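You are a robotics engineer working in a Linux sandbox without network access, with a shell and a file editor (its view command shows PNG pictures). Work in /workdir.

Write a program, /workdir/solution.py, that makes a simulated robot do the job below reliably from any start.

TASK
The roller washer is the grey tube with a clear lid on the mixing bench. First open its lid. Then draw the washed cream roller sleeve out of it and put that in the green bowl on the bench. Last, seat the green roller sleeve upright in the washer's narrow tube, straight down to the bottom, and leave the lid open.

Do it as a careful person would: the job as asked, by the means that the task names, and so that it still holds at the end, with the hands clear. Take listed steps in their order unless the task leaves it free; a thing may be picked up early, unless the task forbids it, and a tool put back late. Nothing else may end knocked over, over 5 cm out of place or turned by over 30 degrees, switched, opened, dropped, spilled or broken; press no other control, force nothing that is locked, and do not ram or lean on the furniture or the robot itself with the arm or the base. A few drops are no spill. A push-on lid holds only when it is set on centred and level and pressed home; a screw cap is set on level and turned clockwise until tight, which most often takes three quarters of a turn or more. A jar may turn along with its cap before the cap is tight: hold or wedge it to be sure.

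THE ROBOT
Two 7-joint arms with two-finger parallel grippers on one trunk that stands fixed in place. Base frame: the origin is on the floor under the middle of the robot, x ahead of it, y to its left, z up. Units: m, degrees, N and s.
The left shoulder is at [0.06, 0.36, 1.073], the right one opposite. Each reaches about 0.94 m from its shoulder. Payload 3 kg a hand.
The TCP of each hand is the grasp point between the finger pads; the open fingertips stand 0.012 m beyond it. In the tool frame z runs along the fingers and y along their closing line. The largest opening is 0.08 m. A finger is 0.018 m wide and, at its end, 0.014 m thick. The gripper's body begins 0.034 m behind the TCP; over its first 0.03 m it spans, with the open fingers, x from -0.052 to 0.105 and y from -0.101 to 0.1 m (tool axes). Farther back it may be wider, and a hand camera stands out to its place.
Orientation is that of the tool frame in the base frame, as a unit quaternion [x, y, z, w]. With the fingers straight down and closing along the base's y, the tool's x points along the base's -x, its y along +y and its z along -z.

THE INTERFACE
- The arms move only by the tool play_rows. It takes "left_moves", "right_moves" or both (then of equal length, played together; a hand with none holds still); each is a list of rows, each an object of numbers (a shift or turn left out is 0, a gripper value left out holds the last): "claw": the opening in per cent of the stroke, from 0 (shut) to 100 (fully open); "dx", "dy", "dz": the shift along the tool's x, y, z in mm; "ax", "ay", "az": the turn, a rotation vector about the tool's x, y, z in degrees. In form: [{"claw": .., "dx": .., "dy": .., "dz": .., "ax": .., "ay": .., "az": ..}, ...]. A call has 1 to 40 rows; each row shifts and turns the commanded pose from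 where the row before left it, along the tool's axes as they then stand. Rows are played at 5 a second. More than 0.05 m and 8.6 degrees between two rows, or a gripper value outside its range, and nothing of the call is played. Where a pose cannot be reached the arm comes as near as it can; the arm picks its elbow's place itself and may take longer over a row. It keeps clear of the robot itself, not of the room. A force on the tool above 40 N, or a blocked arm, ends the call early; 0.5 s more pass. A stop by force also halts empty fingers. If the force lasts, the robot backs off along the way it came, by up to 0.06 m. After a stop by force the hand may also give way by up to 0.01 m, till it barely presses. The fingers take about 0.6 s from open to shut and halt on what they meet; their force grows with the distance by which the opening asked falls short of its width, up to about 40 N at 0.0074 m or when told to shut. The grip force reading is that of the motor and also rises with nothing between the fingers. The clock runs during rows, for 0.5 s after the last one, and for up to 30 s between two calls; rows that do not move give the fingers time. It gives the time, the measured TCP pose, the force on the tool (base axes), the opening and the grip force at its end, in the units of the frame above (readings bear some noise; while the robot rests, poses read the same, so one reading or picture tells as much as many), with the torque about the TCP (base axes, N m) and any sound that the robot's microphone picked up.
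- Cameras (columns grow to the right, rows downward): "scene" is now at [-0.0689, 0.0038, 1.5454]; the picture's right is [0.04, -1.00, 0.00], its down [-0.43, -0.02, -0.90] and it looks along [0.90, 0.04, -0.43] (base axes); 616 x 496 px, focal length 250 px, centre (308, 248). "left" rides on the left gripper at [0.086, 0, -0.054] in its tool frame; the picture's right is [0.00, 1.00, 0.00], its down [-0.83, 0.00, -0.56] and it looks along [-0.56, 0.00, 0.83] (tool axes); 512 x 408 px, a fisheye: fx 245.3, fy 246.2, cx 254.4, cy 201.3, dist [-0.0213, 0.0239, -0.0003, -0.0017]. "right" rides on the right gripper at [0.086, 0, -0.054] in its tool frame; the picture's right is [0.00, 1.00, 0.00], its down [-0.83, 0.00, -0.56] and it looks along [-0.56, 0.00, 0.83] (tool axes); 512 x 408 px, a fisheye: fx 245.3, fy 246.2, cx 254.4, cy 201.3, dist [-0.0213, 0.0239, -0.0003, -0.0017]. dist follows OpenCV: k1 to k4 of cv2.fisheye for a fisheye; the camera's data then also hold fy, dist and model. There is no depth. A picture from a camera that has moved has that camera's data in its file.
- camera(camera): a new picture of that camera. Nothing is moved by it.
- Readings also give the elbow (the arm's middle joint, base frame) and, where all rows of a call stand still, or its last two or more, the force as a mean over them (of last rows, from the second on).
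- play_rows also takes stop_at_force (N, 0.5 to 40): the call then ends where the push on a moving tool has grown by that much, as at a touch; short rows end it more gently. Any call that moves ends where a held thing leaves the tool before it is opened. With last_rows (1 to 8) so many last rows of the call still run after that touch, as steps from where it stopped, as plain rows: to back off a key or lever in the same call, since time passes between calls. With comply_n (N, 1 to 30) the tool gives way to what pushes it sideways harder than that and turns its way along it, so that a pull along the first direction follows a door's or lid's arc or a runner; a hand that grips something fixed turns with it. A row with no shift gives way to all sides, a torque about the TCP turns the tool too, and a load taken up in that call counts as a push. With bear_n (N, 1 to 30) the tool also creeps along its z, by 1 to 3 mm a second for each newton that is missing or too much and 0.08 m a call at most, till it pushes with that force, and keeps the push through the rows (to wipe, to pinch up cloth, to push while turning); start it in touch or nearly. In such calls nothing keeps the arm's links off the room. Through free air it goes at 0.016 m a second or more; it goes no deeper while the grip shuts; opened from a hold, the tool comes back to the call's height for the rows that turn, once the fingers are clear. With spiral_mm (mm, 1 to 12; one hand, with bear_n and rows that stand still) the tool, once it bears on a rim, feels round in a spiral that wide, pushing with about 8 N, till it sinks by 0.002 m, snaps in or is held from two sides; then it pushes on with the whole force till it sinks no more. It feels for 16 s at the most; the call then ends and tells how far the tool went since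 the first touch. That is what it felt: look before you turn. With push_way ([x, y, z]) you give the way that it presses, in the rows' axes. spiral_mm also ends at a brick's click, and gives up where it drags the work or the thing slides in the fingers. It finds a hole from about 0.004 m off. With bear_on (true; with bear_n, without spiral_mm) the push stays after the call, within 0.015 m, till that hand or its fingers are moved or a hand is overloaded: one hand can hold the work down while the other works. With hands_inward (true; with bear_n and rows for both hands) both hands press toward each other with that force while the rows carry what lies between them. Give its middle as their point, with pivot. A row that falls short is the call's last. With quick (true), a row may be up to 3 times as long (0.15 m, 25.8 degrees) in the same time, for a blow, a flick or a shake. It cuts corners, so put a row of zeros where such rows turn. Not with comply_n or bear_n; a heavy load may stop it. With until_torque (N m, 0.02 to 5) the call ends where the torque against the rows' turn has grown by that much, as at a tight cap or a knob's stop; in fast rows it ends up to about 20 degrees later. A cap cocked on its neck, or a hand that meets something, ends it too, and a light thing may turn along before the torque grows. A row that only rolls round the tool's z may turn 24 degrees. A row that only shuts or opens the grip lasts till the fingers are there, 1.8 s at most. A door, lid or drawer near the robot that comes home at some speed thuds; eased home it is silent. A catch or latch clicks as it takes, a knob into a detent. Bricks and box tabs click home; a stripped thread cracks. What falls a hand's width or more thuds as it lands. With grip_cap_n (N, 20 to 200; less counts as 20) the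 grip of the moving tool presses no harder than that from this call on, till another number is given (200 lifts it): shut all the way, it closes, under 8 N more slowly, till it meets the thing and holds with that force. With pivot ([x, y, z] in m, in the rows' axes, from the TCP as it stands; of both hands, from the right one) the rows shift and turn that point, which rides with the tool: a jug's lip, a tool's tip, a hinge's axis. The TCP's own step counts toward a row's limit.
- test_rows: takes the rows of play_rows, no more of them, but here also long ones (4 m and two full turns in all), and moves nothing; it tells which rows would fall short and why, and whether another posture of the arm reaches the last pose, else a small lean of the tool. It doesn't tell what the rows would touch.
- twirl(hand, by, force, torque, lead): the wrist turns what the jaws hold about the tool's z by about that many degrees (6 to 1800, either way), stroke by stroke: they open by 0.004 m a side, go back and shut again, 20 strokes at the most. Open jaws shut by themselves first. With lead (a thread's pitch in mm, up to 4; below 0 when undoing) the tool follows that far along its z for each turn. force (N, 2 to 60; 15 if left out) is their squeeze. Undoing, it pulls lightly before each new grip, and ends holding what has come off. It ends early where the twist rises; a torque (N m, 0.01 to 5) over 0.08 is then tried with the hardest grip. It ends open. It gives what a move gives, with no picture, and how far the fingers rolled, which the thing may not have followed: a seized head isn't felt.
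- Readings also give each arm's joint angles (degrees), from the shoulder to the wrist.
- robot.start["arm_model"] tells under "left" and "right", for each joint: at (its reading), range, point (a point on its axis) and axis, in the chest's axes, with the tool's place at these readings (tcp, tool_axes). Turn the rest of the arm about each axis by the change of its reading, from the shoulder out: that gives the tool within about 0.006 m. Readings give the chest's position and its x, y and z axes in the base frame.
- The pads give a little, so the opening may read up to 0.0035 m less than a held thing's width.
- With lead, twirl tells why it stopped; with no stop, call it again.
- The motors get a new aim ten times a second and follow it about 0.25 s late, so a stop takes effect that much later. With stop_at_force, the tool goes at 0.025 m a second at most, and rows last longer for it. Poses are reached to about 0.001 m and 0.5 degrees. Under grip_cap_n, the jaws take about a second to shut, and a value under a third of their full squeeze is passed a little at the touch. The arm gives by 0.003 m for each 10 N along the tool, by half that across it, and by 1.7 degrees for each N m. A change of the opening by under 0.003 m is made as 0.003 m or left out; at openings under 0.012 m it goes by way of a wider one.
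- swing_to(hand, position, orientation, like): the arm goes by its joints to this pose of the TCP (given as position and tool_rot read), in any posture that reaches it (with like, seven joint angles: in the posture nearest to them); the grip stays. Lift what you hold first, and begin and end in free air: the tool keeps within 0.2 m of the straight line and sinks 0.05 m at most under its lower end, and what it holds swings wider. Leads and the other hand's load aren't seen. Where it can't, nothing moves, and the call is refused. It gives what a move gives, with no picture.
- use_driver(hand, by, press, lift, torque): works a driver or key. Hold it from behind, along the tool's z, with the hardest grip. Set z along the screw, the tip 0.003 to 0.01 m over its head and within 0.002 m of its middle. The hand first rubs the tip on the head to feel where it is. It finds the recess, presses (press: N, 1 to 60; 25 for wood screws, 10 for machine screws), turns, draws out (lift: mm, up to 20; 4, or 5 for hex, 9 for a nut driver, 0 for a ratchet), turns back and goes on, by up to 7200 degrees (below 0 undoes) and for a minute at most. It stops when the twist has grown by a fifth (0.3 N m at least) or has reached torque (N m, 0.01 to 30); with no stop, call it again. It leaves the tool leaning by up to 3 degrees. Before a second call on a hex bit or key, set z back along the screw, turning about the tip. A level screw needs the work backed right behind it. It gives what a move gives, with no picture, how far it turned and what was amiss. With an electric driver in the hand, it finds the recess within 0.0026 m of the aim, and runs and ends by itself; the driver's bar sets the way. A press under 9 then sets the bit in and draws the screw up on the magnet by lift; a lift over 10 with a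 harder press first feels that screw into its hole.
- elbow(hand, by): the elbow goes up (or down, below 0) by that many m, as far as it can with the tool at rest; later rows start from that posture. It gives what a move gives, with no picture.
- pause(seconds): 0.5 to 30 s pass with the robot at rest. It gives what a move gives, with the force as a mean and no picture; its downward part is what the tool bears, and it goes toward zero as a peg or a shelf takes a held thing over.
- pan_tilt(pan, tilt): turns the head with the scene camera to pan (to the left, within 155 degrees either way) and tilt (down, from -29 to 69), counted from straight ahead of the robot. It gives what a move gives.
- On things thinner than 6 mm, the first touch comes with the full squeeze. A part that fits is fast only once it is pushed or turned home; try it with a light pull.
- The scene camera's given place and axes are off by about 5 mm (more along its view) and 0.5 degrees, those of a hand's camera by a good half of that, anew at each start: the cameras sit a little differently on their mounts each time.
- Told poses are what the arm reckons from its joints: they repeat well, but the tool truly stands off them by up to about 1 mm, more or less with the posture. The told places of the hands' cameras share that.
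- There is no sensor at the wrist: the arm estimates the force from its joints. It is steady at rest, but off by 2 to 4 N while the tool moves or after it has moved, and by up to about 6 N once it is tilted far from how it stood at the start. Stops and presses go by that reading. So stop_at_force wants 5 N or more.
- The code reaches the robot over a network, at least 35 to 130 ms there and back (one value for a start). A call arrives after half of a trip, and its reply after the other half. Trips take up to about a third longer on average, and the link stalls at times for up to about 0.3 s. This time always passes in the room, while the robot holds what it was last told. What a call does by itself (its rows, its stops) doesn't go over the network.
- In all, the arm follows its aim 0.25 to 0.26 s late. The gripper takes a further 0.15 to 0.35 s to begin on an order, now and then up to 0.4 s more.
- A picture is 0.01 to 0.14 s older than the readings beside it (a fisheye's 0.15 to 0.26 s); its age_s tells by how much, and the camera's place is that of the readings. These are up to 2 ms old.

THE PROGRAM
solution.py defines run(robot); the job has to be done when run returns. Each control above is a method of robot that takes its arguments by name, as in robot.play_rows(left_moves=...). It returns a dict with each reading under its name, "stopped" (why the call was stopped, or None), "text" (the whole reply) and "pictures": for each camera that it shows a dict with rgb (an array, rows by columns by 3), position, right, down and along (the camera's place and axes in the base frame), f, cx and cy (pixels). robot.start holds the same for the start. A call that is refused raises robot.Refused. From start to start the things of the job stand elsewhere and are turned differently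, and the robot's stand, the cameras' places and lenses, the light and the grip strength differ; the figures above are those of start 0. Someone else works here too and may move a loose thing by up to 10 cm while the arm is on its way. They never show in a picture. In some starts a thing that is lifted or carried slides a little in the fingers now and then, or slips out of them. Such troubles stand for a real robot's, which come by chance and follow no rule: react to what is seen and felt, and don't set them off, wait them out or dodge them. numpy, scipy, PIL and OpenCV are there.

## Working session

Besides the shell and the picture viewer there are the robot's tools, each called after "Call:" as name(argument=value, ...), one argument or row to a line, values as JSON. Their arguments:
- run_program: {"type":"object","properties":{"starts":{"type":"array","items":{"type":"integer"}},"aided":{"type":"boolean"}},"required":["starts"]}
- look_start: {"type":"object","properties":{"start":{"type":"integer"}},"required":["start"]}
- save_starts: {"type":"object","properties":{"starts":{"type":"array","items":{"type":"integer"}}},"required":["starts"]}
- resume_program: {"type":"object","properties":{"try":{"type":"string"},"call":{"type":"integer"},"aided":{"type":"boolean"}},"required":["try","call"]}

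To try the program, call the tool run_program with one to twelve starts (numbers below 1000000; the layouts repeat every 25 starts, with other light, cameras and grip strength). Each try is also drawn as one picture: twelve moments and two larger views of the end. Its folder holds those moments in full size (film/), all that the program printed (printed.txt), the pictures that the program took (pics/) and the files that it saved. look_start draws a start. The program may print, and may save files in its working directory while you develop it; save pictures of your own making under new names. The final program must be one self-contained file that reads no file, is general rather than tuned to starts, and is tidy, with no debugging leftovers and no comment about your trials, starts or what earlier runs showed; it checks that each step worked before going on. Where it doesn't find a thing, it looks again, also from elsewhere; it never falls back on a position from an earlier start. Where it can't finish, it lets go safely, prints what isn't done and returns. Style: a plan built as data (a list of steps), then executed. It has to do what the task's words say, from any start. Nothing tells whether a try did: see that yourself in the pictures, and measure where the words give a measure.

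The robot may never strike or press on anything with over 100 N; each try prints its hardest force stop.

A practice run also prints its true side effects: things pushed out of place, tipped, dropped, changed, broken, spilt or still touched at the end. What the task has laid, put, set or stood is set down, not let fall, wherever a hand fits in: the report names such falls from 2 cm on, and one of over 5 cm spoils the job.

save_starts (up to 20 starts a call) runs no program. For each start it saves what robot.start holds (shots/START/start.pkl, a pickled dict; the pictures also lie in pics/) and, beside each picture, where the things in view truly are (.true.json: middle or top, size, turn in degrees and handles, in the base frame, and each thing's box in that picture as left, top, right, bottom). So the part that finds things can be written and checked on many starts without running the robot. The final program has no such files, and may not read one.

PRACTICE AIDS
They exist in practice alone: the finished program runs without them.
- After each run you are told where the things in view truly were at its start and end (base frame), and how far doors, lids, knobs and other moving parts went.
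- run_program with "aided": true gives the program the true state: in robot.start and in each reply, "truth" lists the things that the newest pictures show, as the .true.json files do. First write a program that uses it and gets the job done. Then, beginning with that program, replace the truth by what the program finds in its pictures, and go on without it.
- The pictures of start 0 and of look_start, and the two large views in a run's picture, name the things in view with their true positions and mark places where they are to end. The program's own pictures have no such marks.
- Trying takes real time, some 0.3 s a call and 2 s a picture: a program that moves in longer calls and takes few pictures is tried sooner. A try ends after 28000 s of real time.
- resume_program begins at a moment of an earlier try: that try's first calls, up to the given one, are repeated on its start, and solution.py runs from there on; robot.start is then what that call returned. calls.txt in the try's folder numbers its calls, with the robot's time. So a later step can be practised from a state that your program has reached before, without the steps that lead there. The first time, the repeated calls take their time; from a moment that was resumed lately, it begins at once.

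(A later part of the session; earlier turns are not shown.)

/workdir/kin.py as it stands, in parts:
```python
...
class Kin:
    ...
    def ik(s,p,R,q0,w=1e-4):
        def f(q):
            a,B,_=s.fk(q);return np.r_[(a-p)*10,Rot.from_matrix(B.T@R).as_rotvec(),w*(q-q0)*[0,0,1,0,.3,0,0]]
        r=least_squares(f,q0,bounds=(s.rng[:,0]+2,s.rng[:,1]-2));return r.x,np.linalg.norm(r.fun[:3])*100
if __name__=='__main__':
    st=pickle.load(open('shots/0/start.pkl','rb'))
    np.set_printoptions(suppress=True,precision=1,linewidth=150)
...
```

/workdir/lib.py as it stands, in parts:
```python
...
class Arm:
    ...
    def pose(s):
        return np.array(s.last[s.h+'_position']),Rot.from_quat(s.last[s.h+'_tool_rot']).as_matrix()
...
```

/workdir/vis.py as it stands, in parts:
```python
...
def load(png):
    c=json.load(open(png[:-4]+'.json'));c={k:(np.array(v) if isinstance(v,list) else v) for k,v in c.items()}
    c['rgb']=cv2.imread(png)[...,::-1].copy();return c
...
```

View /workdir/v/a.png

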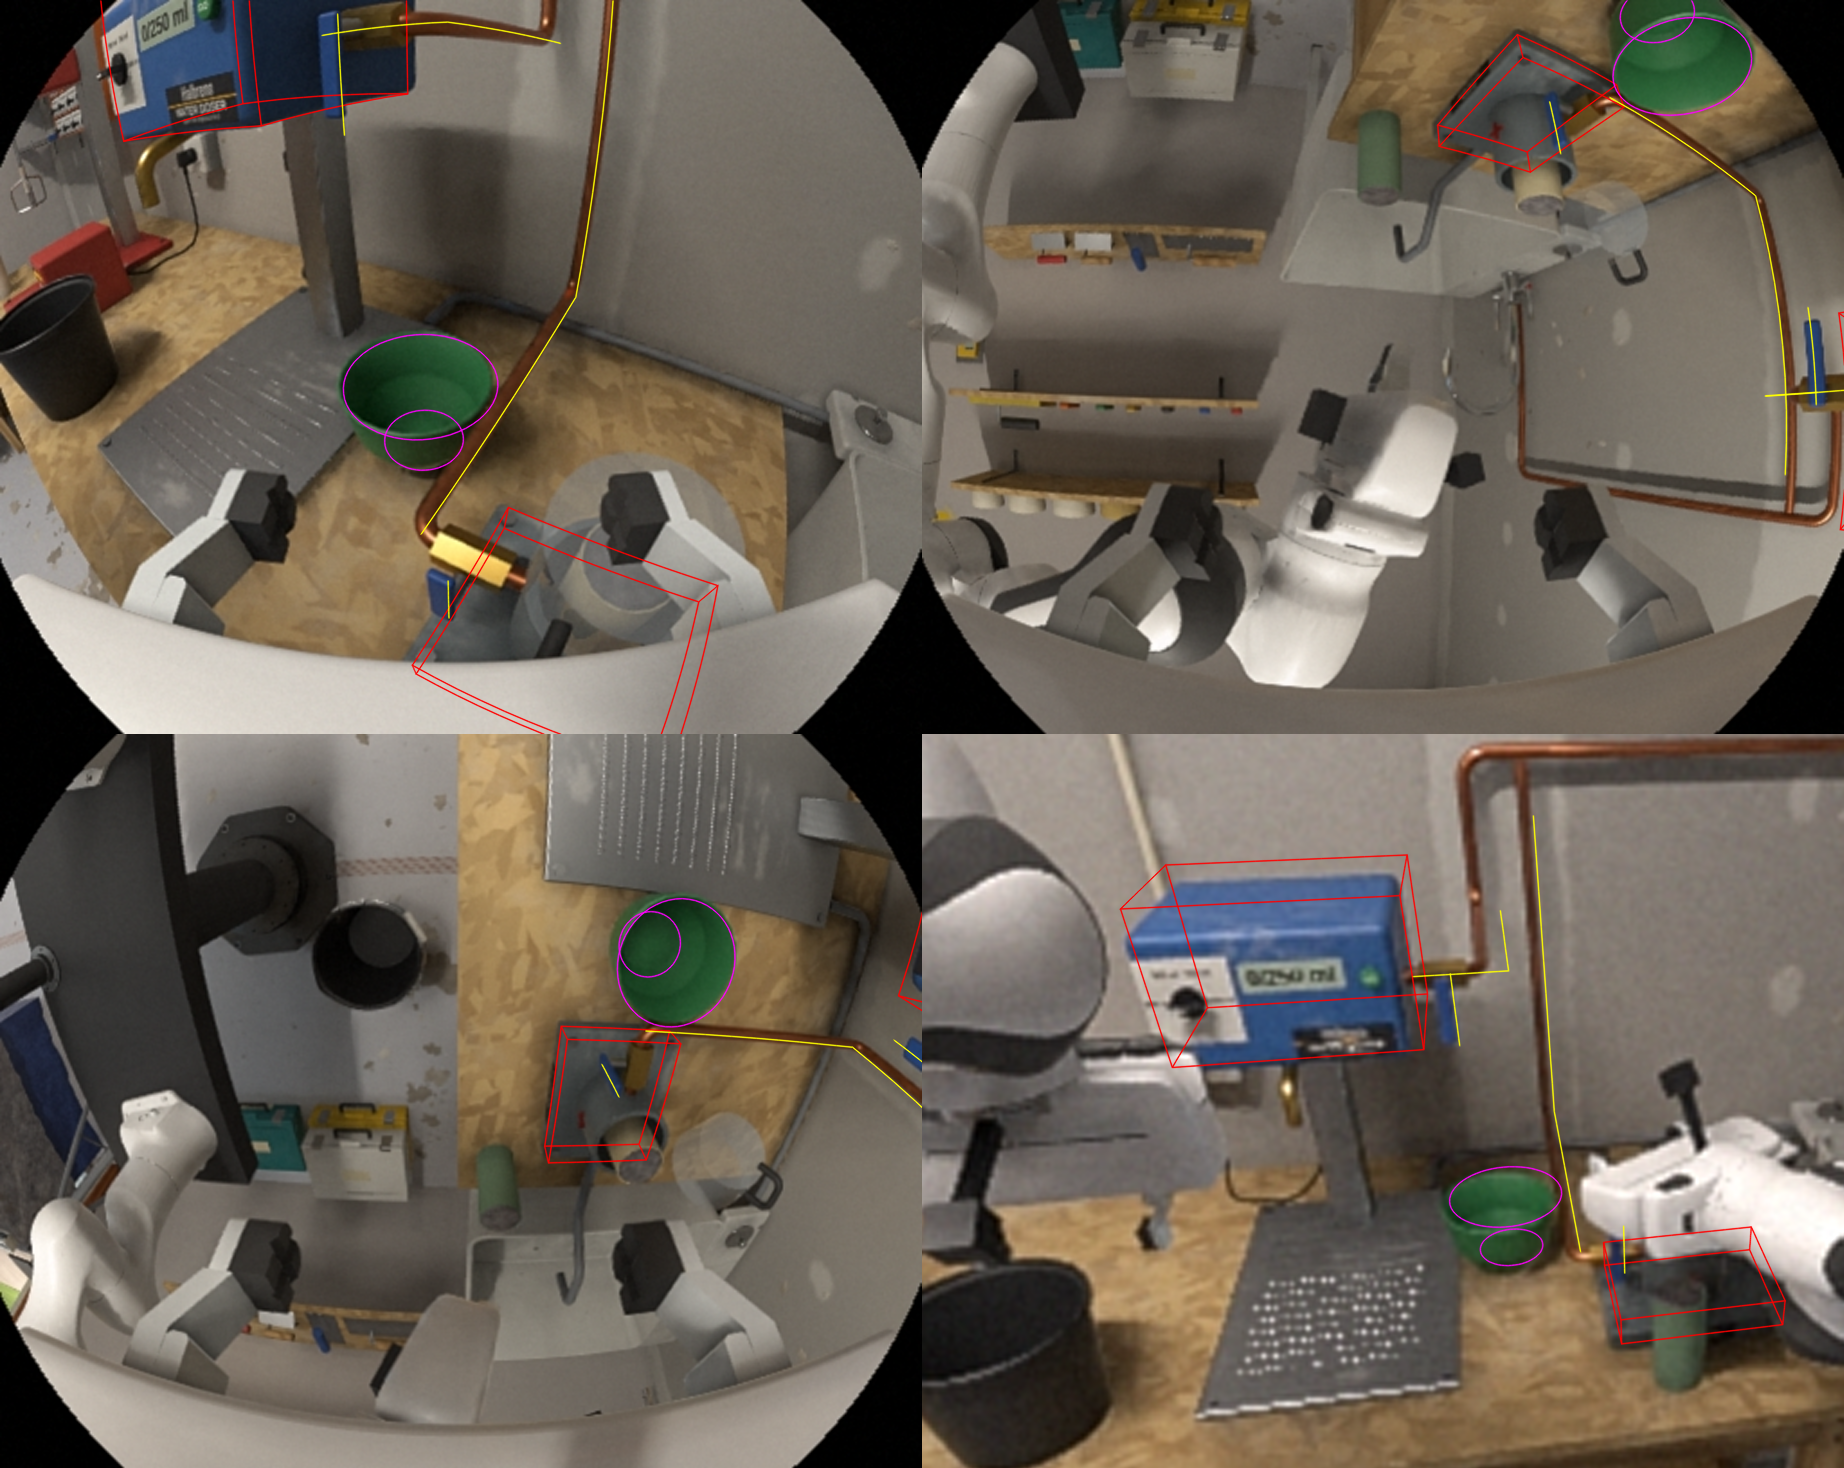

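```bash
mkdir -p /workdir/src; cd /workdir/src; cat > a_head.py <<'E'
"""Open the roller washer, move the cream sleeve to the bowl, seat the green sleeve.

One hand does the job with its camera on the far side, where it looks down on
the work.  Things are found by fitting their known shapes to the pictures; hand
poses are chosen for reach and for clearance from everything on the bench.
Units are metres, degrees and newtons, in the robot's base frame.
"""
from collections import namedtuple
from itertools import product

import cv2
import numpy as np
from scipy.optimize import least_squares
from scipy.spatial.transform import Rotation

UP = np.array([0.0, 0.0, 1.0])

# Sizes and heights of the things.
BENCH_Z = 0.82
SLEEVE_R, SLEEVE_LEN = 0.027, 0.12
BOWL_R, BOWL_RIM_Z, BOWL_FLOOR_Z = 0.069, 0.906, 0.827
TUBE_R, TUBE_BORE, TUBE_RIM_Z, TUBE_FLOOR_Z = 0.048, 0.041, 0.938, 0.856

# The washer's own frame lies under the tube's axis, with x towards the wall.
# Points of the lid are given from its hinge, with the lid shut.
HINGE = np.array([0.054, 0.0, TUBE_RIM_Z])
HANDLE_GRIP = np.array([-0.120, 0.0, 0.042])
RIM_PUSH = np.array([-0.070, 0.046, 0.0])
LID_OPEN, LID_OPEN_ENOUGH = 117.0, 110.0

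# Fixtures as cylinders (one end, other end, radius) in the washer's frame.
FIXTURES = [
    ((0, 0, BENCH_Z), (0, 0, TUBE_RIM_Z), TUBE_R),
    ((-0.042, 0.085, 0.89), (-0.042, 0.085, 0.962), 0.009),     # valve handle
    ((0, 0.04, 0.9), (0, 0.138, 0.9), 0.014),                   # valve
    ((0, 0.13, 0.9), (0.35, 0.13, 0.9), 0.008),                 # supply pipe
    ((0.081, 0, 0.985), (0.139, 0, 0.951), 0.052),              # open lid
    ((0.152, -0.027, 1.028), (0.152, 0.027, 1.028), 0.014),     # its handle
    ((0.098, 0.24, 1.126), (0.098, 0.24, 1.205), 0.009),        # doser's stopcock
    ((0.124, 0.19, 1.19), (0.124, 0.28, 1.19), 0.014),          # its body
    ((0.088, 0.275, 1.16), (0.088, 0.52, 1.16), 0.034),         # doser, lower edge
    ((0.135, 0.275, 1.205), (0.135, 0.52, 1.205), 0.082),       # doser
]

GRIP_DEPTH = 0.018          # the pads take a sleeve this far from its end
SLEEVE_WIDTHS = (0.047, 0.059)

Pose = namedtuple("Pose", "p R")


class Trouble(Exception):
    """A step cannot be finished."""


def unit(v):
    v = np.asarray(v, float)
    return v / np.maximum(np.linalg.norm(v, axis=-1, keepdims=True), 1e-12)


def turn(axis, degrees):
    return Rotation.from_rotvec(unit(axis) * np.radians(degrees)).as_matrix()


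def level(heading):
    return np.array([np.cos(np.radians(heading)), np.sin(np.radians(heading)), 0.0])


def at_height(point, z):
    return np.array([point[0], point[1], z])


def tool_axes(tilt, heading):
    """Fingers tilted from straight down towards a heading, camera on the far side."""
    ahead, left = level(heading), level(heading + 90)
    return turn(left, -tilt) @ np.column_stack([ahead, -left, -UP])


def between(a, b, count):
    """Poses in equal steps from a (left out) to b."""
    spin = Rotation.from_matrix(a.R.T @ b.R).as_rotvec()
    shares = np.arange(1, count + 1) / count
    turns = Rotation.from_rotvec(np.outer(shares, spin)).as_matrix()
    return [Pose(a.p + s * (b.p - a.p), a.R @ t) for s, t in zip(shares, turns)]


def raised(pose, by):
    return Pose(pose.p + by * UP, pose.R)


class Washer(namedtuple("Washer", "x y yaw")):
    def place(self, points):
        """From the washer's frame to the base frame."""
        return np.asarray(points, float) @ turn(UP, self.yaw).T + [self.x, self.y, 0.0]

    def lid(self, points, angle):
        """Where points of the lid are when it stands open by an angle."""
        return self.place(np.asarray(points, float) @ turn((0, 1, 0), angle).T + HINGE)


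E
cat > b_plan.py <<'E'
# ------------------------------------------------------------ choosing poses

def block(xs, ys, zs):
    return np.array(list(product(xs, ys, zs)), float)


def ring(centre, axis, radius, count):
    a = unit(np.cross(axis, (0.6, 0.48, 0.64)))
    b = np.cross(unit(axis), a)
    t = np.linspace(0, 2 * np.pi, count, endpoint=False)[:, None]
    return np.asarray(centre) + radius * (a * np.cos(t) + b * np.sin(t))


# Points on the hand's skin, in the tool frame.
HAND_SKIN = np.vstack([
    block((-0.02, 0.02), np.linspace(-0.1, 0.1, 11), (-0.034,)),
    block((-0.03, 0.03), np.linspace(-0.1, 0.1, 11), (-0.06, -0.095)),
    block((-0.052,), (-0.02, 0.0, 0.02), (-0.035, -0.062)),
    block((0.079, 0.105), (-0.014, 0.014), (-0.048, -0.076)),
    block((0.045, 0.062), (0.0,), (-0.08,)),
    block((-0.009, 0.009), (-0.054, 0.054), (0.012,)),
    block((-0.01, 0.01), (-0.07, 0.07), (-0.02,)),
    *[ring((0, 0, z), UP, 0.05, 10) for z in (-0.12, -0.16, -0.21)],
    ring((-0.088, 0, -0.207), (1, 0, 0), 0.065, 10),
])


def shoulder(side):
    return np.array([0.06, 0.36 if side == "left" else -0.36, 1.073])


def bearing(side, point):
    """The heading of a point as seen from a shoulder."""
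    way = np.asarray(point)[:2] - shoulder(side)[:2]
    return np.degrees(np.arctan2(way[1], way[0]))


def strain(side, poses):
    """How near each pose brings the arm, elbow up, to the end of its reach, to a
    straight wrist (where it would flip over) or to the end of the wrist's roll."""
    p, R = np.array([q.p for q in poses]), np.array([q.R for q in poses])
    x, y, z = R[..., 0], R[..., 1], R[..., 2]
    upper, fore, offset = 0.3266, 0.3928, x
    for _ in range(10):
        line = p - 0.207 * z - 0.088 * offset - shoulder(side)
        span = np.linalg.norm(line, axis=1)
        line = unit(line)
        cosine = (fore ** 2 + span ** 2 - upper ** 2) / (2 * fore * span)
        slope = (np.arccos(np.clip(cosine, -1, 1)) - np.radians(12.1))[:, None]
        forearm = line * np.cos(slope) - unit(UP - line[:, 2:] * line) * np.sin(slope)
        along = np.sum(forearm * z, axis=1, keepdims=True)
        offset = unit(offset + 0.7 * (unit(forearm - along * z) - offset))
    bend = np.degrees(np.arccos(np.clip(along[:, 0], -1, 1)))
    roll = np.degrees(np.arctan2(np.sum(offset * y, axis=1), np.sum(offset * x, axis=1)))
    roll *= 1 if side == "right" else -1
    excess = np.array([(span - 0.685) / 0.012, (20 - bend) / 5,
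                       (roll - 10) / 6, (-roll - 50) / 15])
    return np.sum(np.maximum(excess, 0) ** 2, axis=0)


def clearance(points, cylinders):
    """The least distance from the points to the cylinders, negative inside."""
    least = np.inf
    for a, b, radius in cylinders:
        rel = points - (a + b) / 2
        along = rel @ unit(b - a)
        outward = np.sqrt(np.maximum(np.sum(rel * rel, axis=-1) - along ** 2, 0)) - radius
        endward = np.abs(along) - np.linalg.norm(b - a) / 2
        gap = np.hypot(np.maximum(outward, 0), np.maximum(endward, 0))
        least = min(least, np.min(gap + np.minimum(np.maximum(outward, endward), 0)))
    return least


def skin_at(poses, skin=HAND_SKIN):
    return np.array([skin @ q.R.T + q.p for q in poses])


def tightness(gap):
    return (max(0.022 - gap, 0) / 0.006) ** 2


def path_cost(side, poses, cylinders):
    return np.max(strain(side, poses)) + tightness(clearance(skin_at(poses), cylinders))


E
cd ..; cat > t3.py <<'E'
exec(open('src/a_head.py').read()+open('src/b_plan.py').read().replace("return np.sum(np.maximum(excess, 0) ** 2, axis=0)","global DBG;DBG=(span,bend,roll);return np.sum(np.maximum(excess, 0) ** 2, axis=0)"))
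from kin import Kin
import pickle
st=pickle.load(open('shots/0/start.pkl','rb'))
np.set_printoptions(suppress=True,precision=1,linewidth=150)
for h,p,t,d in[('right',[.78,-.21,.96],30,0),('right',[.78,-.21,.96],20,15),('right',[.78,-.21,.96],20,-25),('right',[.6,-.21,.92],15,0),('right',[.6,-.21,.92],25,0),('right',[.87,.04,.93],45,0),('right',[.87,.04,.93],45,-15),('left',[.78,.14,.96],20,15),('left',[.78,.14,.96],20,-15)]:
    p=np.array(p);R=tool_axes(t,bearing(h,p)+d);s=strain(h,[Pose(p,R)])
    q,e=Kin(st,h).ik(p,R,np.array([10,20,0,90,0,40,-175.]))
    print(h,t,d,s,np.array(DBG).ravel()*[1000,1,1],q,round(e,1))
E
python3 t3.py
```

```text
right 30 0 [0.] [556.2  39.2  -0. ] [  11.8   29.2    0.   105.9    0.    15.  -180. ] 0.0
right 20 15 [2.2] [586.6  56.4  18.8] [  10.6   30.9    0.7   97.7    9.2   32.4 -202.5] 0.0
right 20 -25 [0.] [590.8  58.7 -30.9] [  13.6   31.3   -1.1   96.4  -14.2   35.  -143.5] 0.0
right 15 0 [0.] [422.6  43.3   0. ] [  15.5   10.4    0.   135.5    0.    19.1 -180. ] 0.0
right 25 0 [0.] [393.2  27.6   0. ] [  15.5   10.4    0.   141.2    0.1    3.4 -180.1] 0.0
right 45 0 [1.] [697.3  39.3  -0. ] [  26.3   64.6    0.    55.3    0.    15.1 -180. ] 0.0
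right 45 -15 [1.6] [700.1  43.1 -24.4] [  27.9   65.3   -3.3   52.3  -24.9   20.6 -143.6] 0.0
left 20 15 [0.] [603.9  58.4 -18.5] [  18.2   33.9   -0.7   92.7   -8.7   34.4 -158. ] 0.0
left 20 -15 [2.] [603.9  58.4  18.5] [  15.8   33.9    0.7   92.7    8.7   34.4 -202. ] 0.0
```

```bash
cd /workdir; sed -i 's/np.clip(cosine, -1, 1)) - np.radians(12.1))/np.clip(cosine, -1, 1)) + np.radians(12.1))/' src/b_plan.py; python3 t3.py
```

```text
right 30 0 [1.] [556.2  15.   -0. ] [  11.8   29.2    0.   105.9    0.    15.  -180. ] 0.0
right 20 15 [4.6] [587.1  32.5  22.9] [  10.6   30.9    0.7   97.7    9.2   32.4 -202.5] 0.0
right 20 -25 [0.] [591.9  35.1 -37. ] [  13.6   31.3   -1.1   96.4  -14.2   35.  -143.5] 0.0
right 15 0 [0.] [422.6  19.1   0. ] [  15.5   10.4    0.   135.5    0.    19.1 -180. ] 0.0
right 25 0 [11.] [393.2   3.4  -0. ] [  15.5   10.4    0.   141.2    0.1    3.4 -180.1] 0.0
right 45 0 [2.] [697.3  15.1  -0. ] [  26.3   64.6    0.    55.3    0.    15.1 -180. ] 0.0
right 45 -15 [2.1] [702.3  21.4 -38.6] [  27.9   65.3   -3.3   52.3  -24.9   20.6 -143.6] 0.0
left 20 15 [0.] [604.4  34.4 -22.4] [  18.2   33.9   -0.7   92.7   -8.7   34.4 -158. ] 0.0
left 20 -15 [4.2] [604.4  34.4  22.4] [  15.8   33.9    0.7   92.7    8.7   34.4 -202. ] 0.0
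```

```bash
cd /workdir/src; cat > c_hand.py <<'E'
# -------------------------------------------------------------------- moving

class Slipped(Trouble):
    """What the fingers held has left them."""


class Hand:
    def __init__(self, robot, side):
        self.robot, self.side = robot, side
        self.inward = 1 if side == "right" else -1
        self.reply = robot.start

    def read(self, name):
        return self.reply[f"{self.side}_{name}"]

    @property
    def pose(self):
        return Pose(np.array(self.read("position")),
                    Rotation.from_quat(self.read("tool_rot")).as_matrix())

    def play(self, rows, **options):
        """Play rows; tell why they were stopped, or None."""
        for first in range(0, len(rows), 40):
            moves = {f"{self.side}_moves": rows[first:first + 40]}
            self.reply = self.robot.play_rows(**moves, **options)
            log('play', len(rows), options, self.reply, self.side)
            if self.reply["stopped"]:
                return self.reply["stopped"]
        return None

    def rows_through(self, poses, step):
        rows, now = [], self.pose
        for goal in poses:
            angle = np.degrees(Rotation.from_matrix(now.R.T @ goal.R).magnitude())
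            count = max(np.linalg.norm(goal.p - now.p) / step, angle / (200 * step), 1)
            for pose in between(now, goal, int(np.ceil(count))):
                shift = 1000 * now.R.T @ (pose.p - now.p)
                spin = Rotation.from_matrix(now.R.T @ pose.R).as_rotvec(degrees=True)
                rows.append(dict(zip(("dx", "dy", "dz", "ax", "ay", "az"),
                                     map(float, (*shift, *spin)))))
                now = pose
        return rows

    def feel(self, *poses, step=0.01, touch=None):
        """Move through poses until something is met; tell whether it was."""
        options = {"stop_at_force": touch} if touch else {}
        stopped = self.play(self.rows_through(poses, step), **options)
        if stopped and "left the tool" in stopped:
            raise Slipped("the fingers lost their hold")
        return bool(stopped)

    def move(self, *poses, step=0.03):
        """Move through free air, and check the arrival."""
        for _ in range(2):
            if self.feel(*poses, step=step):
                raise Trouble(f"the {self.side} arm was stopped: {self.reply['stopped']}")
            poses = poses[-1:]
            miss = np.linalg.norm(self.pose.p - poses[0].p)
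            if miss < 0.0025:
                return
        if miss > 0.008:
            raise Trouble(f"the {self.side} arm fell {miss:.3f} m short of a pose")

    def swing(self, pose):
        """Go to a pose by the joints, into the elbow-up posture."""
        self.reply = self.robot.swing_to(
            hand=self.side, position=pose.p.tolist(),
            orientation=Rotation.from_matrix(pose.R).as_quat().tolist(),
            like=[12, 0, 0, 120, -5, 40, -165])
        if self.reply["stopped"]:
            raise Trouble(f"the {self.side} arm was stopped: {self.reply['stopped']}")

    def shut(self, force=200):
        self.play([{"claw": 0}], grip_cap_n=force)

    def open(self):
        self.play([{"claw": 100}], grip_cap_n=200)

    def holds(self):
        return SLEEVE_WIDTHS[0] < self.read("width") < SLEEVE_WIDTHS[1]


E
cat > dbg.py <<'E'
import pickle
DBGN=[0]
def log(what,n,options,r,side):
    extra=[l for l in r['text'].split('\n') if ':' not in l or not (l.startswith(('left','right','chest','head','time')))]
    print('   ',what,n,options,'t',r['time_s'],'p',r[side+'_position'],'F',r[side+'_ft_force'],'w',r[side+'_width'],r[side+'_grasp_force'],'J',r[side+'_joint angles'],extra or '')
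def dump(label,r,**k):
    DBGN[0]+=1
    r={a:b for a,b in r.items()};r.update(k)
    pickle.dump(r,open(f'd{DBGN[0]:02d}_{label}.pkl','wb'))


E
cat > d_truth.py <<'E'
Sleeve = namedtuple("Sleeve", "centre axis")


class Eyes:
    def __init__(self, robot):
        self.robot = robot
        self.T = {}
        self.note(robot.start)

    def note(self, r):
        for t in r.get('truth') or []:
            if t['name'] == 'used roller sleeve':
                c = np.array(t['centre'])
                if 'cream' not in self.T or 'green' not in self.T:
                    k = 'cream' if c[2] > .9 else 'green'
                else:
                    k = min(('cream', 'green'), key=lambda k: np.linalg.norm((c - self.T[k]['centre']) * [1, 1, .5]) - (.06 if k == self.held else 0))
                self.T[k] = t
            else:
                self.T[t['name']] = t
    held = None

    def look(self, hand, label, camera=None):
        r = self.robot.camera(camera=camera or hand.side)
        hand.reply = r
        self.note(r)
        dump(label, r, T=dict(self.T), side=hand.side)
        return r

    def washer(self):
        h = self.T['roller washer lid']['pivot']
        return Washer(h[0] - .054, h[1], 0.)

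    def bowl(self):
        return at_height(self.T['plaster bowl']['centre'], 0)

    def sleeve(self, k):
        return Sleeve(np.array(self.T[k]['centre']), UP)

    def lid(self):
        return self.T['roller washer lid']['now']


E
cat > e_job0.py <<'E'
def cheapest(options, cost):
    costs = [cost(o) for o in options]
    return options[int(np.argmin(costs))], min(costs)


def ends(sleeve):
    half = sleeve.axis * SLEEVE_LEN / 2
    return sleeve.centre - half, sleeve.centre + half


def holding(held, foot, heading, forward=0.0, sideways=0.0):
    """The tool pose that brings a held sleeve's lowest edge to a point's height, its
    foot over that point, with its top leaning back and to the right as told."""
    left = unit(np.array([0, -1.0, 0]) + held.axis[1] * held.axis)
    own = np.column_stack([np.cross(left, held.axis), left, held.axis])
    lean = turn(level(heading), sideways) @ turn(level(heading + 90), -forward)
    R = lean @ turn(UP, heading) @ own.T
    edge = SLEEVE_R * np.sqrt(max(1 - lean[2, 2] ** 2, 0))
    return Pose(foot + edge * UP - R @ ends(held)[0], R)


class Job:
    def __init__(self, robot):
        self.robot = robot
        self.eyes = Eyes(robot)
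        self.hands = {side: Hand(robot, side) for side in ("left", "right")}
        self.sleeves = {}

    def obstacles(self, but=None, bowl=True):
        found = [(self.washer.place(a), self.washer.place(b), r) for a, b, r in FIXTURES]
        if bowl:
            found.append((at_height(self.bowl, BENCH_Z), at_height(self.bowl, BOWL_RIM_Z), BOWL_R))
        return found + [(*ends(s), SLEEVE_R) for name, s in self.sleeves.items() if name != but]

    def headings(self, point):
        straight = bearing(self.hand.side, point)
        return [(straight + off * self.hand.inward, abs(off) / 60) for off in (0, -10, 8, -20, 16, -32)]

    def survey(self):
        for hand in self.hands.values():
            hand.move(Pose(np.array([0.42, -0.42 * hand.inward, 1.27]), hand.pose.R), step=0.045)
        self.robot.pan_tilt(pan=0, tilt=40)
        self.eyes.look(hand, 'scene', 'scene')
        self.washer, self.bowl = self.eyes.washer(), self.eyes.bowl()
        self.sleeves = {k: self.eyes.sleeve(k) for k in ('cream', 'green')}
        self.hand = self.hands['left' if self.washer.y > 0.02 else 'right']

    def measure_washer(self):
        hand, w = self.hand, self.washer
        hand.reply = self.robot.pause(seconds=0.5)
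        hand.move(Pose(w.place((-0.09, 0, 1.14)), tool_axes(0, w.yaw + 180)), step=0.04)
        self.eyes.look(hand, 'w1')
        hand.swing(Pose(w.place((-0.16, 0, 1.14)), tool_axes(20, w.yaw)))
        self.eyes.look(hand, 'w2')
        hand.move(Pose(w.place((-0.09, 0, 1.05)), tool_axes(20, w.yaw)))
        self.eyes.look(hand, 'w3')

    def open_lid(self):
        hand, w = self.hand, self.washer
        angle = 0.0
        for _ in range(6):
            if angle > 70:
                break
            angles = np.linspace(angle, min(angle + 25, 76), 7)
            arcs = [[Pose(w.lid(HANDLE_GRIP, a), tool_axes(tilt, w.yaw)) for a in angles] for tilt in range(20, 50, 4)]
            arc, c = cheapest(arcs, lambda arc: strain(hand.side, arc).max())
            print('stroke', angle, c)
            hand.move(arc[0], step=0.015)
            hand.shut(20)
            hand.feel(*arc[1:])
            hand.open()
            self.eyes.look(hand, 'lid')
            angle = self.eyes.lid()
        hand.move(Pose(hand.pose.p - 0.065 * level(w.yaw) + 0.02 * UP, hand.pose.R))
        spot = RIM_PUSH * (1, -hand.inward, 1)
        angles = np.linspace(angle - 8, LID_OPEN, 10)
        heading = bearing(hand.side, w.lid(spot, 90)) - 5 * hand.inward
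        arcs = [[Pose(w.lid(spot, a) - R @ (0.009, 0, 0.012), R) for a in angles] for R in (tool_axes(t, heading) for t in range(32, 54, 4))]
        arc, c = cheapest(arcs, lambda arc: strain(hand.side, arc).max())
        print('push', angle, c)
        hand.move(Pose(arc[0].p - 0.02 * level(heading) + 0.03 * UP, arc[0].R))
        hand.shut()
        hand.move(arc[0], step=0.015)
        hand.feel(*arc[1:], touch=12)
        hand.move(Pose(hand.pose.p - 0.05 * level(heading) + 0.05 * UP, hand.pose.R))
        hand.open()
        self.eyes.look(hand, 'lidopen')
        print('lid', self.eyes.lid())

    def goal(self, name):
        if name == "cream":
            return at_height(self.bowl, BOWL_FLOOR_Z), BOWL_RIM_Z
        return self.washer.place((0, 0, TUBE_FLOOR_Z)), TUBE_RIM_Z

    def plan_descent(self, name, held):
        """The hand's poses over the goal and down in it, and their cost."""
        floor, rim = self.goal(name)
        side, around = self.hand.side, self.obstacles(but=name)
        if name == "cream":
            low_leans = [(0, 0), (-8, 0), (8, 0), (15, 0), (0, 10), (0, -10), (11, 11)]
            high_leans = list(product((-8, 0, 10, 20, 30), (0, 10, 20, 30)))
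        else:
            low_leans = high_leans = [(0, 0)]
        best = None
        for heading, dislike in self.headings(floor):
            downs = [(holding(held, floor, heading, *lean), np.hypot(*lean) / 10) for lean in low_leans]
            (down, extra), _ = cheapest(downs, lambda o: path_cost(side, [o[0]], around) + o[1])
            for lean in high_leans:
                over = holding(held, at_height(floor, rim + 0.016), heading, *lean)
                cost = path_cost(side, [over] + between(over, down, 4), around) + dislike + extra + np.hypot(*lean) / 30
                if best is None or cost < best[0]:
                    best = cost, over, down
        return best

    def plan_transit(self, name, held, start, over):
        around = self.obstacles(but=name)
        foot = ends(held)[0]
        skin = np.vstack([ring(foot + held.axis * h, held.axis, SLEEVE_R, 12) for h in (0, 0.03, 0.06)])

        def lifted(pose, z):
            return raised(pose, max(z - skin_at([pose], skin)[..., 2].min(), 0))

        def cost(route):
            poses = [q for a, b in zip(route, route[1:] + [over]) for q in [a] + between(a, b, 7)]
            return (path_cost(self.hand.side, poses, around) + tightness(clearance(skin_at(poses, skin), around) + 0.006)
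                    + 10 * sum(q.p[2] for q in route))

        stations = between(start, over, 4)[1:]
        routes = [[lifted(start, a), lifted(s, b)] for a, b, s in product((0.925, 0.956, 0.98), (0.925, 0.956, 0.98), stations)]
        return cheapest(routes, cost)

    def plan_grip(self, name):
        sleeve, side = self.sleeves[name], self.hand.side
        point = ends(sleeve)[1] - GRIP_DEPTH * sleeve.axis
        around = self.obstacles(but=name)
        options = []
        for tilt in (8, 15, 22, 30):
            axis = tool_axes(tilt, 0).T @ UP
            held = Sleeve(axis * (GRIP_DEPTH - SLEEVE_LEN / 2), axis)
            later = self.plan_descent(name, held)[0]
            for heading, dislike in self.headings(point):
                grip = Pose(point, tool_axes(tilt, heading))
                cost = path_cost(side, [raised(grip, h) for h in (0, 0.03, 0.07, 0.11)], around)
                options.append((cost + dislike + later + abs(tilt - 15) / 100, grip, held, tilt, heading - bearing(side, point), cost, later))
        best = min(options, key=lambda o: o[0])
        print('grip plan', name, np.round(best[3:], 1))
        return best[1:3]

    def transfer(self, name):
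        hand = self.hand
        for _ in range(4):
            seen = self.sleeves[name]
            grip, held = self.plan_grip(name)
            over = raised(grip, 0.06)
            top = max(over.p[2], 1.05)
            hand.move(Pose(at_height(hand.pose.p, max(top, hand.pose.p[2])), hand.pose.R), Pose(at_height(over.p, top), over.R))
            self.eyes.look(hand, name + 'high')
            hand.move(over)
            self.eyes.look(hand, name + 'over')
            self.sleeves[name] = self.eyes.sleeve(name)
            self.bowl = self.eyes.bowl()
            if np.linalg.norm(self.sleeves[name].centre - seen.centre) < 0.004:
                break
            print('MOVED', name)
        hand.feel(grip, touch=8)
        self.eyes.look(hand, name + 'at')
        hand.shut()
        self.eyes.held = name

        def inhand(label):
            self.eyes.look(hand, name + label)
            t = self.eyes.T[name]
            print('INHAND', label, np.round(1000 * (hand.pose.R.T @ (t['centre'] - hand.pose.p) - held.centre), 1), t['tilt'], t['centre'])
        try:
            hand.move(raised(grip, 0.03), step=0.015)
            inhand('lift')
            for i in range(4):
                seen = self.bowl
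                cost, over, down = self.plan_descent(name, held)
                route, c2 = self.plan_transit(name, held, hand.pose, over)
                print('carry', cost, c2)
                hand.move(route[0], step=0.02)
                inhand('up')
                hand.move(route[1], over, step=0.02)
                inhand('hover')
                self.bowl = self.eyes.bowl()
                if name == 'green' or np.linalg.norm(self.bowl - seen) < 0.004:
                    break
                print('MOVED bowl')
            hand.feel(down, raised(down, -0.008), touch=6)
            print('touch', np.round(1000 * (hand.pose.p - down.p), 1))
            inhand('down')
        except Slipped:
            print('SLIPPED')
            inhand('slip')
            hand.open()
            self.robot.pause(seconds=2)
            inhand('slip2')
            hand.move(Pose(at_height(hand.pose.p, 1.12) - [.05, 0, 0], hand.pose.R))
            inhand('slip3')
            raise
        hand.open()
        self.sleeves[name] = Sleeve(self.goal(name)[0] + UP * SLEEVE_LEN / 2, UP)
        hand.move(over)
        self.eyes.look(hand, name + 'done')
        self.eyes.held = None
        print('result', self.eyes.T[name])

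    def finish(self):
        self.hand.move(Pose(self.washer.place((-0.06, 0.06, 1.12)), tool_axes(25, self.washer.yaw)))
        self.eyes.look(self.hand, 'final')
        self.hand.move(Pose(self.washer.place((-0.22, 0, 1.18)), tool_axes(15, self.washer.yaw)))
        self.eyes.look(self.hand, 'final2')
        self.eyes.look(self.hand, 'finalscene', 'scene')


def run(robot):
    job = Job(robot)
    try:
        job.survey(); job.measure_washer(); job.open_lid(); job.transfer('cream'); job.transfer('green'); job.finish()
    except Trouble as e:
        print('TROUBLE', e)
E
cd ..; cat src/a_head.py src/dbg.py src/b_plan.py src/c_hand.py src/d_truth.py src/e_job0.py > solution.py
cat > t4.py <<'E'
import json,time,types
exec(open('solution.py').read())
def layout(s):
    T=[]
    for c in['scene','right','left']: T+=json.load(open(f'shots/{s}/pics/000_{c}.true.json'))['things']
    return T
for s in range(25):
    st=pickle.load(open(f'shots/{s}/start.pkl','rb'));st['truth']=layout(s)
    j=Job(types.SimpleNamespace(start=st));e=j.eyes
    j.washer,j.bowl=e.washer(),e.bowl();j.sleeves={k:e.sleeve(k) for k in('cream','green')};j.hand=j.hands['left' if j.washer.y>.02 else 'right']
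    print('--',s)
    for n in('cream','green'):
        t0=time.time();grip,held=j.plan_grip(n);c,over,down=j.plan_descent(n,held);route,c2=j.plan_transit(n,held,grip,over)
        ar=j.obstacles(but=n);ps=[q for a,b in zip([grip]+route+[over],route+[over,down]) for q in between(a,b,8)]
        print('     lean',[round(np.degrees(np.arccos(min(1,(q.R@held.axis)[2])))) for q in(over,down)],'transit',round(c2-10*sum(q.p[2] for q in route),1),[round(q.p[2],3) for q in route],'clear',round(1000*clearance(skin_at(ps),ar)),'strain',strain(j.hand.side,ps).max().round(1),round(time.time()-t0,1))
        j.sleeves[n]=Sleeve(j.goal(n)[0]+UP*.06,UP)
E
python3 t4.py | paste - - - - - | sed 's/grip plan//g; s/  */ /g'
```

```text
-- 0	 cream [15. 0. 4.9 4.4]	 lean [10, 8] transit 0.0 [np.float64(1.058), np.float64(1.061)] clear 11 strain 0.0 1.7	 green [15. 0. 0. 4.9]	 lean [0, 0] transit 0.0 [np.float64(1.027), np.float64(1.058)] clear 9 strain 0.0 0.3
-- 1	 cream [15. 0. 4.9 4.4]	 lean [10, 8] transit 0.1 [np.float64(1.058), np.float64(1.084)] clear 11 strain 0.0 2.1	 green [15. 0. 0. 4.9]	 lean [0, 0] transit 0.0 [np.float64(1.027), np.float64(1.058)] clear 9 strain 0.0 0.4
-- 2	 cream [15. 0. 4.9 3.3]	 lean [0, 8] transit 0.0 [np.float64(1.082), np.float64(1.082)] clear 13 strain 0.0 1.9	 green [15. 0. 0. 4.9]	 lean [0, 0] transit 0.0 [np.float64(1.027), np.float64(1.058)] clear 9 strain 0.0 0.3
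-- 3	 cream [15. 0. 4.9 3.3]	 lean [0, 8] transit 0.0 [np.float64(1.082), np.float64(1.082)] clear 13 strain 0.0 1.9	 green [15. 0. 0. 4.9]	 lean [0, 0] transit 0.0 [np.float64(1.027), np.float64(1.058)] clear 9 strain 0.0 0.3
-- 4	 cream [15. 0. 4.9 3.2]	 lean [0, 8] transit 0.0 [np.float64(1.082), np.float64(1.082)] clear 13 strain 0.0 1.7	 green [15. 0. 0. 4.9]	 lean [0, 0] transit 0.0 [np.float64(1.027), np.float64(1.082)] clear 9 strain 0.0 0.2
-- 5	 cream [15. 0. 4.9 3.7]	 lean [0, 8] transit 0.0 [np.float64(1.082), np.float64(1.082)] clear 13 strain 0.0 1.9	 green [15. 0. 0. 4.9]	 lean [0, 0] transit 0.0 [np.float64(1.027), np.float64(1.058)] clear 9 strain 0.0 0.3
-- 6	 cream [22. 0. 5.3 6.5]	 lean [20, 15] transit 2.0 [np.float64(1.082), np.float64(1.03)] clear 12 strain 1.2 2.0	 green [15. 0. 0. 4.9]	 lean [0, 0] transit 0.2 [np.float64(1.027), np.float64(1.058)] clear 9 strain 0.0 0.3
-- 7	 cream [15. 0. 4.9 3.2]	 lean [0, 8] transit 0.0 [np.float64(1.082), np.float64(1.082)] clear 13 strain 0.0 1.9	 green [15. 0. 0. 4.9]	 lean [0, 0] transit 0.0 [np.float64(1.027), np.float64(1.058)] clear 9 strain 0.0 0.3
-- 8	 cream [ 8. -8. 3.5 3.2]	 lean [0, 8] transit 0.0 [np.float64(1.082), np.float64(1.082)] clear 14 strain 0.0 1.9	 green [15. 10. 0. 4.9]	 lean [0, 0] transit 0.0 [np.float64(1.027), np.float64(1.082)] clear 9 strain 0.0 0.3
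-- 9	 cream [15. 0. 4.9 3.2]	 lean [0, 8] transit 0.0 [np.float64(1.082), np.float64(1.082)] clear 13 strain 0.0 1.9	 green [15. 0. 0. 4.9]	 lean [0, 0] transit 0.0 [np.float64(1.027), np.float64(1.058)] clear 9 strain 0.0 0.3
-- 10	 cream [ 30. -20. 5.5 8.1]	 lean [22, 15] transit 3.0 [np.float64(1.082), np.float64(1.085)] clear 12 strain 2.7 1.9	 green [15. 0. 0. 4.9]	 lean [0, 0] transit 0.0 [np.float64(1.082), np.float64(1.082)] clear 9 strain 0.0 0.3
-- 11	 cream [15. 0. 4.9 3.2]	 lean [0, 8] transit 0.0 [np.float64(1.082), np.float64(1.082)] clear 13 strain 0.0 1.1	 green [15. 0. 0. 4.9]	 lean [0, 0] transit 0.0 [np.float64(1.027), np.float64(1.058)] clear 9 strain 0.0 0.2
-- 12	 cream [15. 8. 5.2 3.2]	 lean [0, 8] transit 0.0 [np.float64(1.082), np.float64(1.082)] clear 13 strain 0.0 1.9	 green [15. 0. 0. 4.9]	 lean [0, 0] transit 0.0 [np.float64(1.027), np.float64(1.058)] clear 9 strain 0.0 0.3
-- 13	 cream [15. 0. 4.9 3.2]	 lean [0, 8] transit 0.0 [np.float64(1.082), np.float64(1.082)] clear 13 strain 0.0 1.7	 green [15. 0. 0. 4.9]	 lean [0, 0] transit 0.0 [np.float64(1.027), np.float64(1.058)] clear 9 strain 0.0 0.4
-- 14	 cream [15. 0. 4.9 3.3]	 lean [0, 8] transit 0.0 [np.float64(1.082), np.float64(1.082)] clear 13 strain 0.0 1.8	 green [15. 0. 0. 4.9]	 lean [0, 0] transit 0.0 [np.float64(1.027), np.float64(1.058)] clear 9 strain 0.0 0.3
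-- 15	 cream [8. 8. 6.4 2.7]	 lean [0, 8] transit 0.0 [np.float64(1.082), np.float64(1.082)] clear 14 strain 0.0 2.2	 green [15. 0. 0. 4.9]	 lean [0, 0] transit 0.0 [np.float64(1.027), np.float64(1.058)] clear 9 strain 0.0 0.2
-- 16	 cream [30. 0. 5.4 4.7]	 lean [0, 8] transit 0.6 [np.float64(1.082), np.float64(1.082)] clear 11 strain 0.6 2.0	 green [ 30. -20. 0.8 5.5]	 lean [0, 0] transit 0.0 [np.float64(1.027), np.float64(1.058)] clear 8 strain 0.5 0.2
-- 17	 cream [15. 0. 4.9 3.2]	 lean [0, 8] transit 0.0 [np.float64(1.082), np.float64(1.082)] clear 13 strain 0.0 1.9	 green [15. 0. 0. 4.9]	 lean [0, 0] transit 0.2 [np.float64(1.027), np.float64(1.058)] clear 9 strain 0.0 0.2
-- 18	 cream [15. 0. 4.9 4. ]	 lean [0, 8] transit 0.0 [np.float64(1.082), np.float64(1.082)] clear 13 strain 0.8 1.4	 green [15. 0. 0. 4.9]	 lean [0, 0] transit 0.0 [np.float64(1.027), np.float64(1.058)] clear 9 strain 0.0 0.2
-- 19	 cream [15. 0. 4.9 3.2]	 lean [0, 8] transit 0.0 [np.float64(1.082), np.float64(1.082)] clear 13 strain 0.0 1.1	 green [15. 0. 0. 4.9]	 lean [0, 0] transit 0.0 [np.float64(1.027), np.float64(1.058)] clear 9 strain 0.0 0.2
-- 20	 cream [15. 0. 4.9 4.4]	 lean [10, 8] transit 0.1 [np.float64(1.082), np.float64(1.03)] clear 11 strain 0.0 1.6	 green [15. 0. 0. 4.9]	 lean [0, 0] transit 0.0 [np.float64(1.027), np.float64(1.058)] clear 9 strain 0.0 0.2
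-- 21	 cream [15. 0. 4.9 3.3]	 lean [0, 8] transit 0.0 [np.float64(1.082), np.float64(1.082)] clear 13 strain 0.0 1.5	 green [15. 0. 0. 4.9]	 lean [0, 0] transit 0.0 [np.float64(1.027), np.float64(1.058)] clear 9 strain 0.0 0.2
-- 22	 cream [15. 0. 4.9 4. ]	 lean [0, 8] transit 0.0 [np.float64(1.082), np.float64(1.082)] clear 11 strain 0.0 1.3	 green [15. 0. 0. 4.9]	 lean [0, 0] transit 0.0 [np.float64(1.058), np.float64(1.082)] clear 9 strain 0.0 0.3
-- 23	 cream [ 15. -32. 5.3 3.2]	 lean [0, 8] transit 0.0 [np.float64(1.082), np.float64(1.082)] clear 13 strain 0.0 1.6	 green [15. 0. 0. 4.9]	 lean [0, 0] transit 0.0 [np.float64(1.027), np.float64(1.058)] clear 9 strain 0.0 0.3
-- 24	 cream [15. 0. 4.9 3.9]	 lean [0, 8] transit 0.0 [np.float64(1.082), np.float64(1.082)] clear 13 strain 0.7 1.6	 green [15. 0. 0. 4.9]	 lean [0, 0] transit 0.0 [np.float64(1.082), np.float64(1.082)] clear 9 strain 0.0 0.2
```

```bash
cd /workdir; python3 - <<'E'
import re
s=open('src/b_plan.py').read()
a=s.index('def clearance(');
s=s[:a]+'''def gap_to(cylinder, points):
    """Each point's distance from a cylinder, negative inside."""
    a, b, radius = cylinder
    rel = points - (a + b) / 2
    along = rel @ unit(b - a)
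    outward = np.sqrt(np.maximum(np.sum(rel * rel, axis=-1) - along ** 2, 0)) - radius
    endward = np.abs(along) - np.linalg.norm(b - a) / 2
    return (np.hypot(np.maximum(outward, 0), np.maximum(endward, 0))
            + np.minimum(np.maximum(outward, endward), 0))


def skin_at(poses, skin=HAND_SKIN):
    return np.array([skin @ q.R.T + q.p for q in poses])


def crowding(points, cylinders, room=0.022):
    """A cost that grows as the points come nearer to the cylinders than the room."""
    return sum((max(room - gap_to(c, points).min(), 0) / 0.006) ** 2 for c in cylinders)


def path_cost(side, poses, cylinders):
    return strain(side, poses).max() + crowding(skin_at(poses), cylinders)


'''
s=s.replace("(-0.054, 0.054), (0.012,))","(-0.054, 0.054), (0.0,))")
open('src/b_plan.py','w').write(s)
s=open('src/e_job0.py').read()
s=s.replace("tightness(clearance(skin_at(poses, skin), around) + 0.006)","crowding(skin_at(poses, skin), around, 0.016)")
open('src/e_job0.py','w').write(s)
s=open('t4.py').read()
s=s.replace("clearance(skin_at(ps),ar)","min(gap_to(c,skin_at(ps)).min() for c in ar)").replace("[round(q.p[2],3)","[float(round(q.p[2],3))")
open('t4.py','w').write(s)
E
cat src/a_head.py src/dbg.py src/b_plan.py src/c_hand.py src/d_truth.py src/e_job0.py > solution.py
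python3 t4.py | paste - - - - - | sed 's/grip plan//g; s/  */ /g' | cut -c1-190 | sed -n '1,2p;7p;9p;11p;16,17p;23,24p'
```

```text
-- 0	 cream [ 22. -10. 0.6 0.5]	 lean [10, 0] transit 0.0 [1.082, 1.03] clear 20 strain 0.0 2.0	 green [15. 0. 0. 1.2]	 lean [0, 0] transit 0.0 [1.027, 1.058] clear 17 strain 0.0 0.3
-- 1	 cream [ 22. -20. 0.5 0.2]	 lean [0, 0] transit 0.1 [1.058, 1.082] clear 20 strain 0.0 1.7	 green [15. 0. 0. 0.8]	 lean [0, 0] transit 0.0 [1.027, 1.058] clear 18 strain 0.0 0.3
-- 6	 cream [ 22. -10. 0.6 3.5]	 lean [22, 15] transit 0.2 [1.082, 1.085] clear 21 strain 1.2 2.0	 green [15. 0. 0. 1.2]	 lean [0, 0] transit 0.2 [1.027, 1.058] clear 17 strain 0.0 0.3
-- 8	 cream [15. 0. 0.2 1.3]	 lean [0, 8] transit 0.0 [1.082, 1.082] clear 23 strain 0.0 1.9	 green [15. 10. 0. 0.7]	 lean [0, 0] transit 0.0 [1.027, 1.082] clear 19 strain 0.0 0.3
-- 10	 cream [ 22. -20. 0.5 6.1]	 lean [22, 15] transit 0.7 [1.058, 1.085] clear 21 strain 3.9 1.7	 green [15. 0. 0. 0.8]	 lean [0, 0] transit 0.0 [1.082, 1.082] clear 18 strain 0.0 0.2
-- 15	 cream [ 15. -20. 0.7 0. ]	 lean [0, 0] transit 0.0 [1.082, 1.082] clear 21 strain 0.0 1.5	 green [15. 0. 0. 1.2]	 lean [0, 0] transit 0.0 [1.027, 1.058] clear 17 strain 0.0 0.2
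-- 16	 cream [30. 0. 1.5 0.7]	 lean [0, 0] transit 0.6 [1.082, 1.082] clear 18 strain 0.6 1.5	 green [ 30. -20. 0.8 0.7]	 lean [0, 0] transit 0.0 [1.027, 1.058] clear 17 strain 0.5 0.2
-- 22	 cream [15. 8. 0.7 0. ]	 lean [0, 0] transit 0.0 [1.082, 1.082] clear 21 strain 0.0 1.9	 green [15. 0. 0. 0.8]	 lean [0, 0] transit 0.0 [1.058, 1.082] clear 18 strain 0.0 0.3
-- 23	 cream [ 22. -10. 0.7 0.2]	 lean [0, 0] transit 0.0 [1.082, 1.082] clear 20 strain 0.1 2.0	 green [15. 0. 0. 1.2]	 lean [0, 0] transit 0.0 [1.027, 1.058] clear 18 strain 0.0 0.3
```

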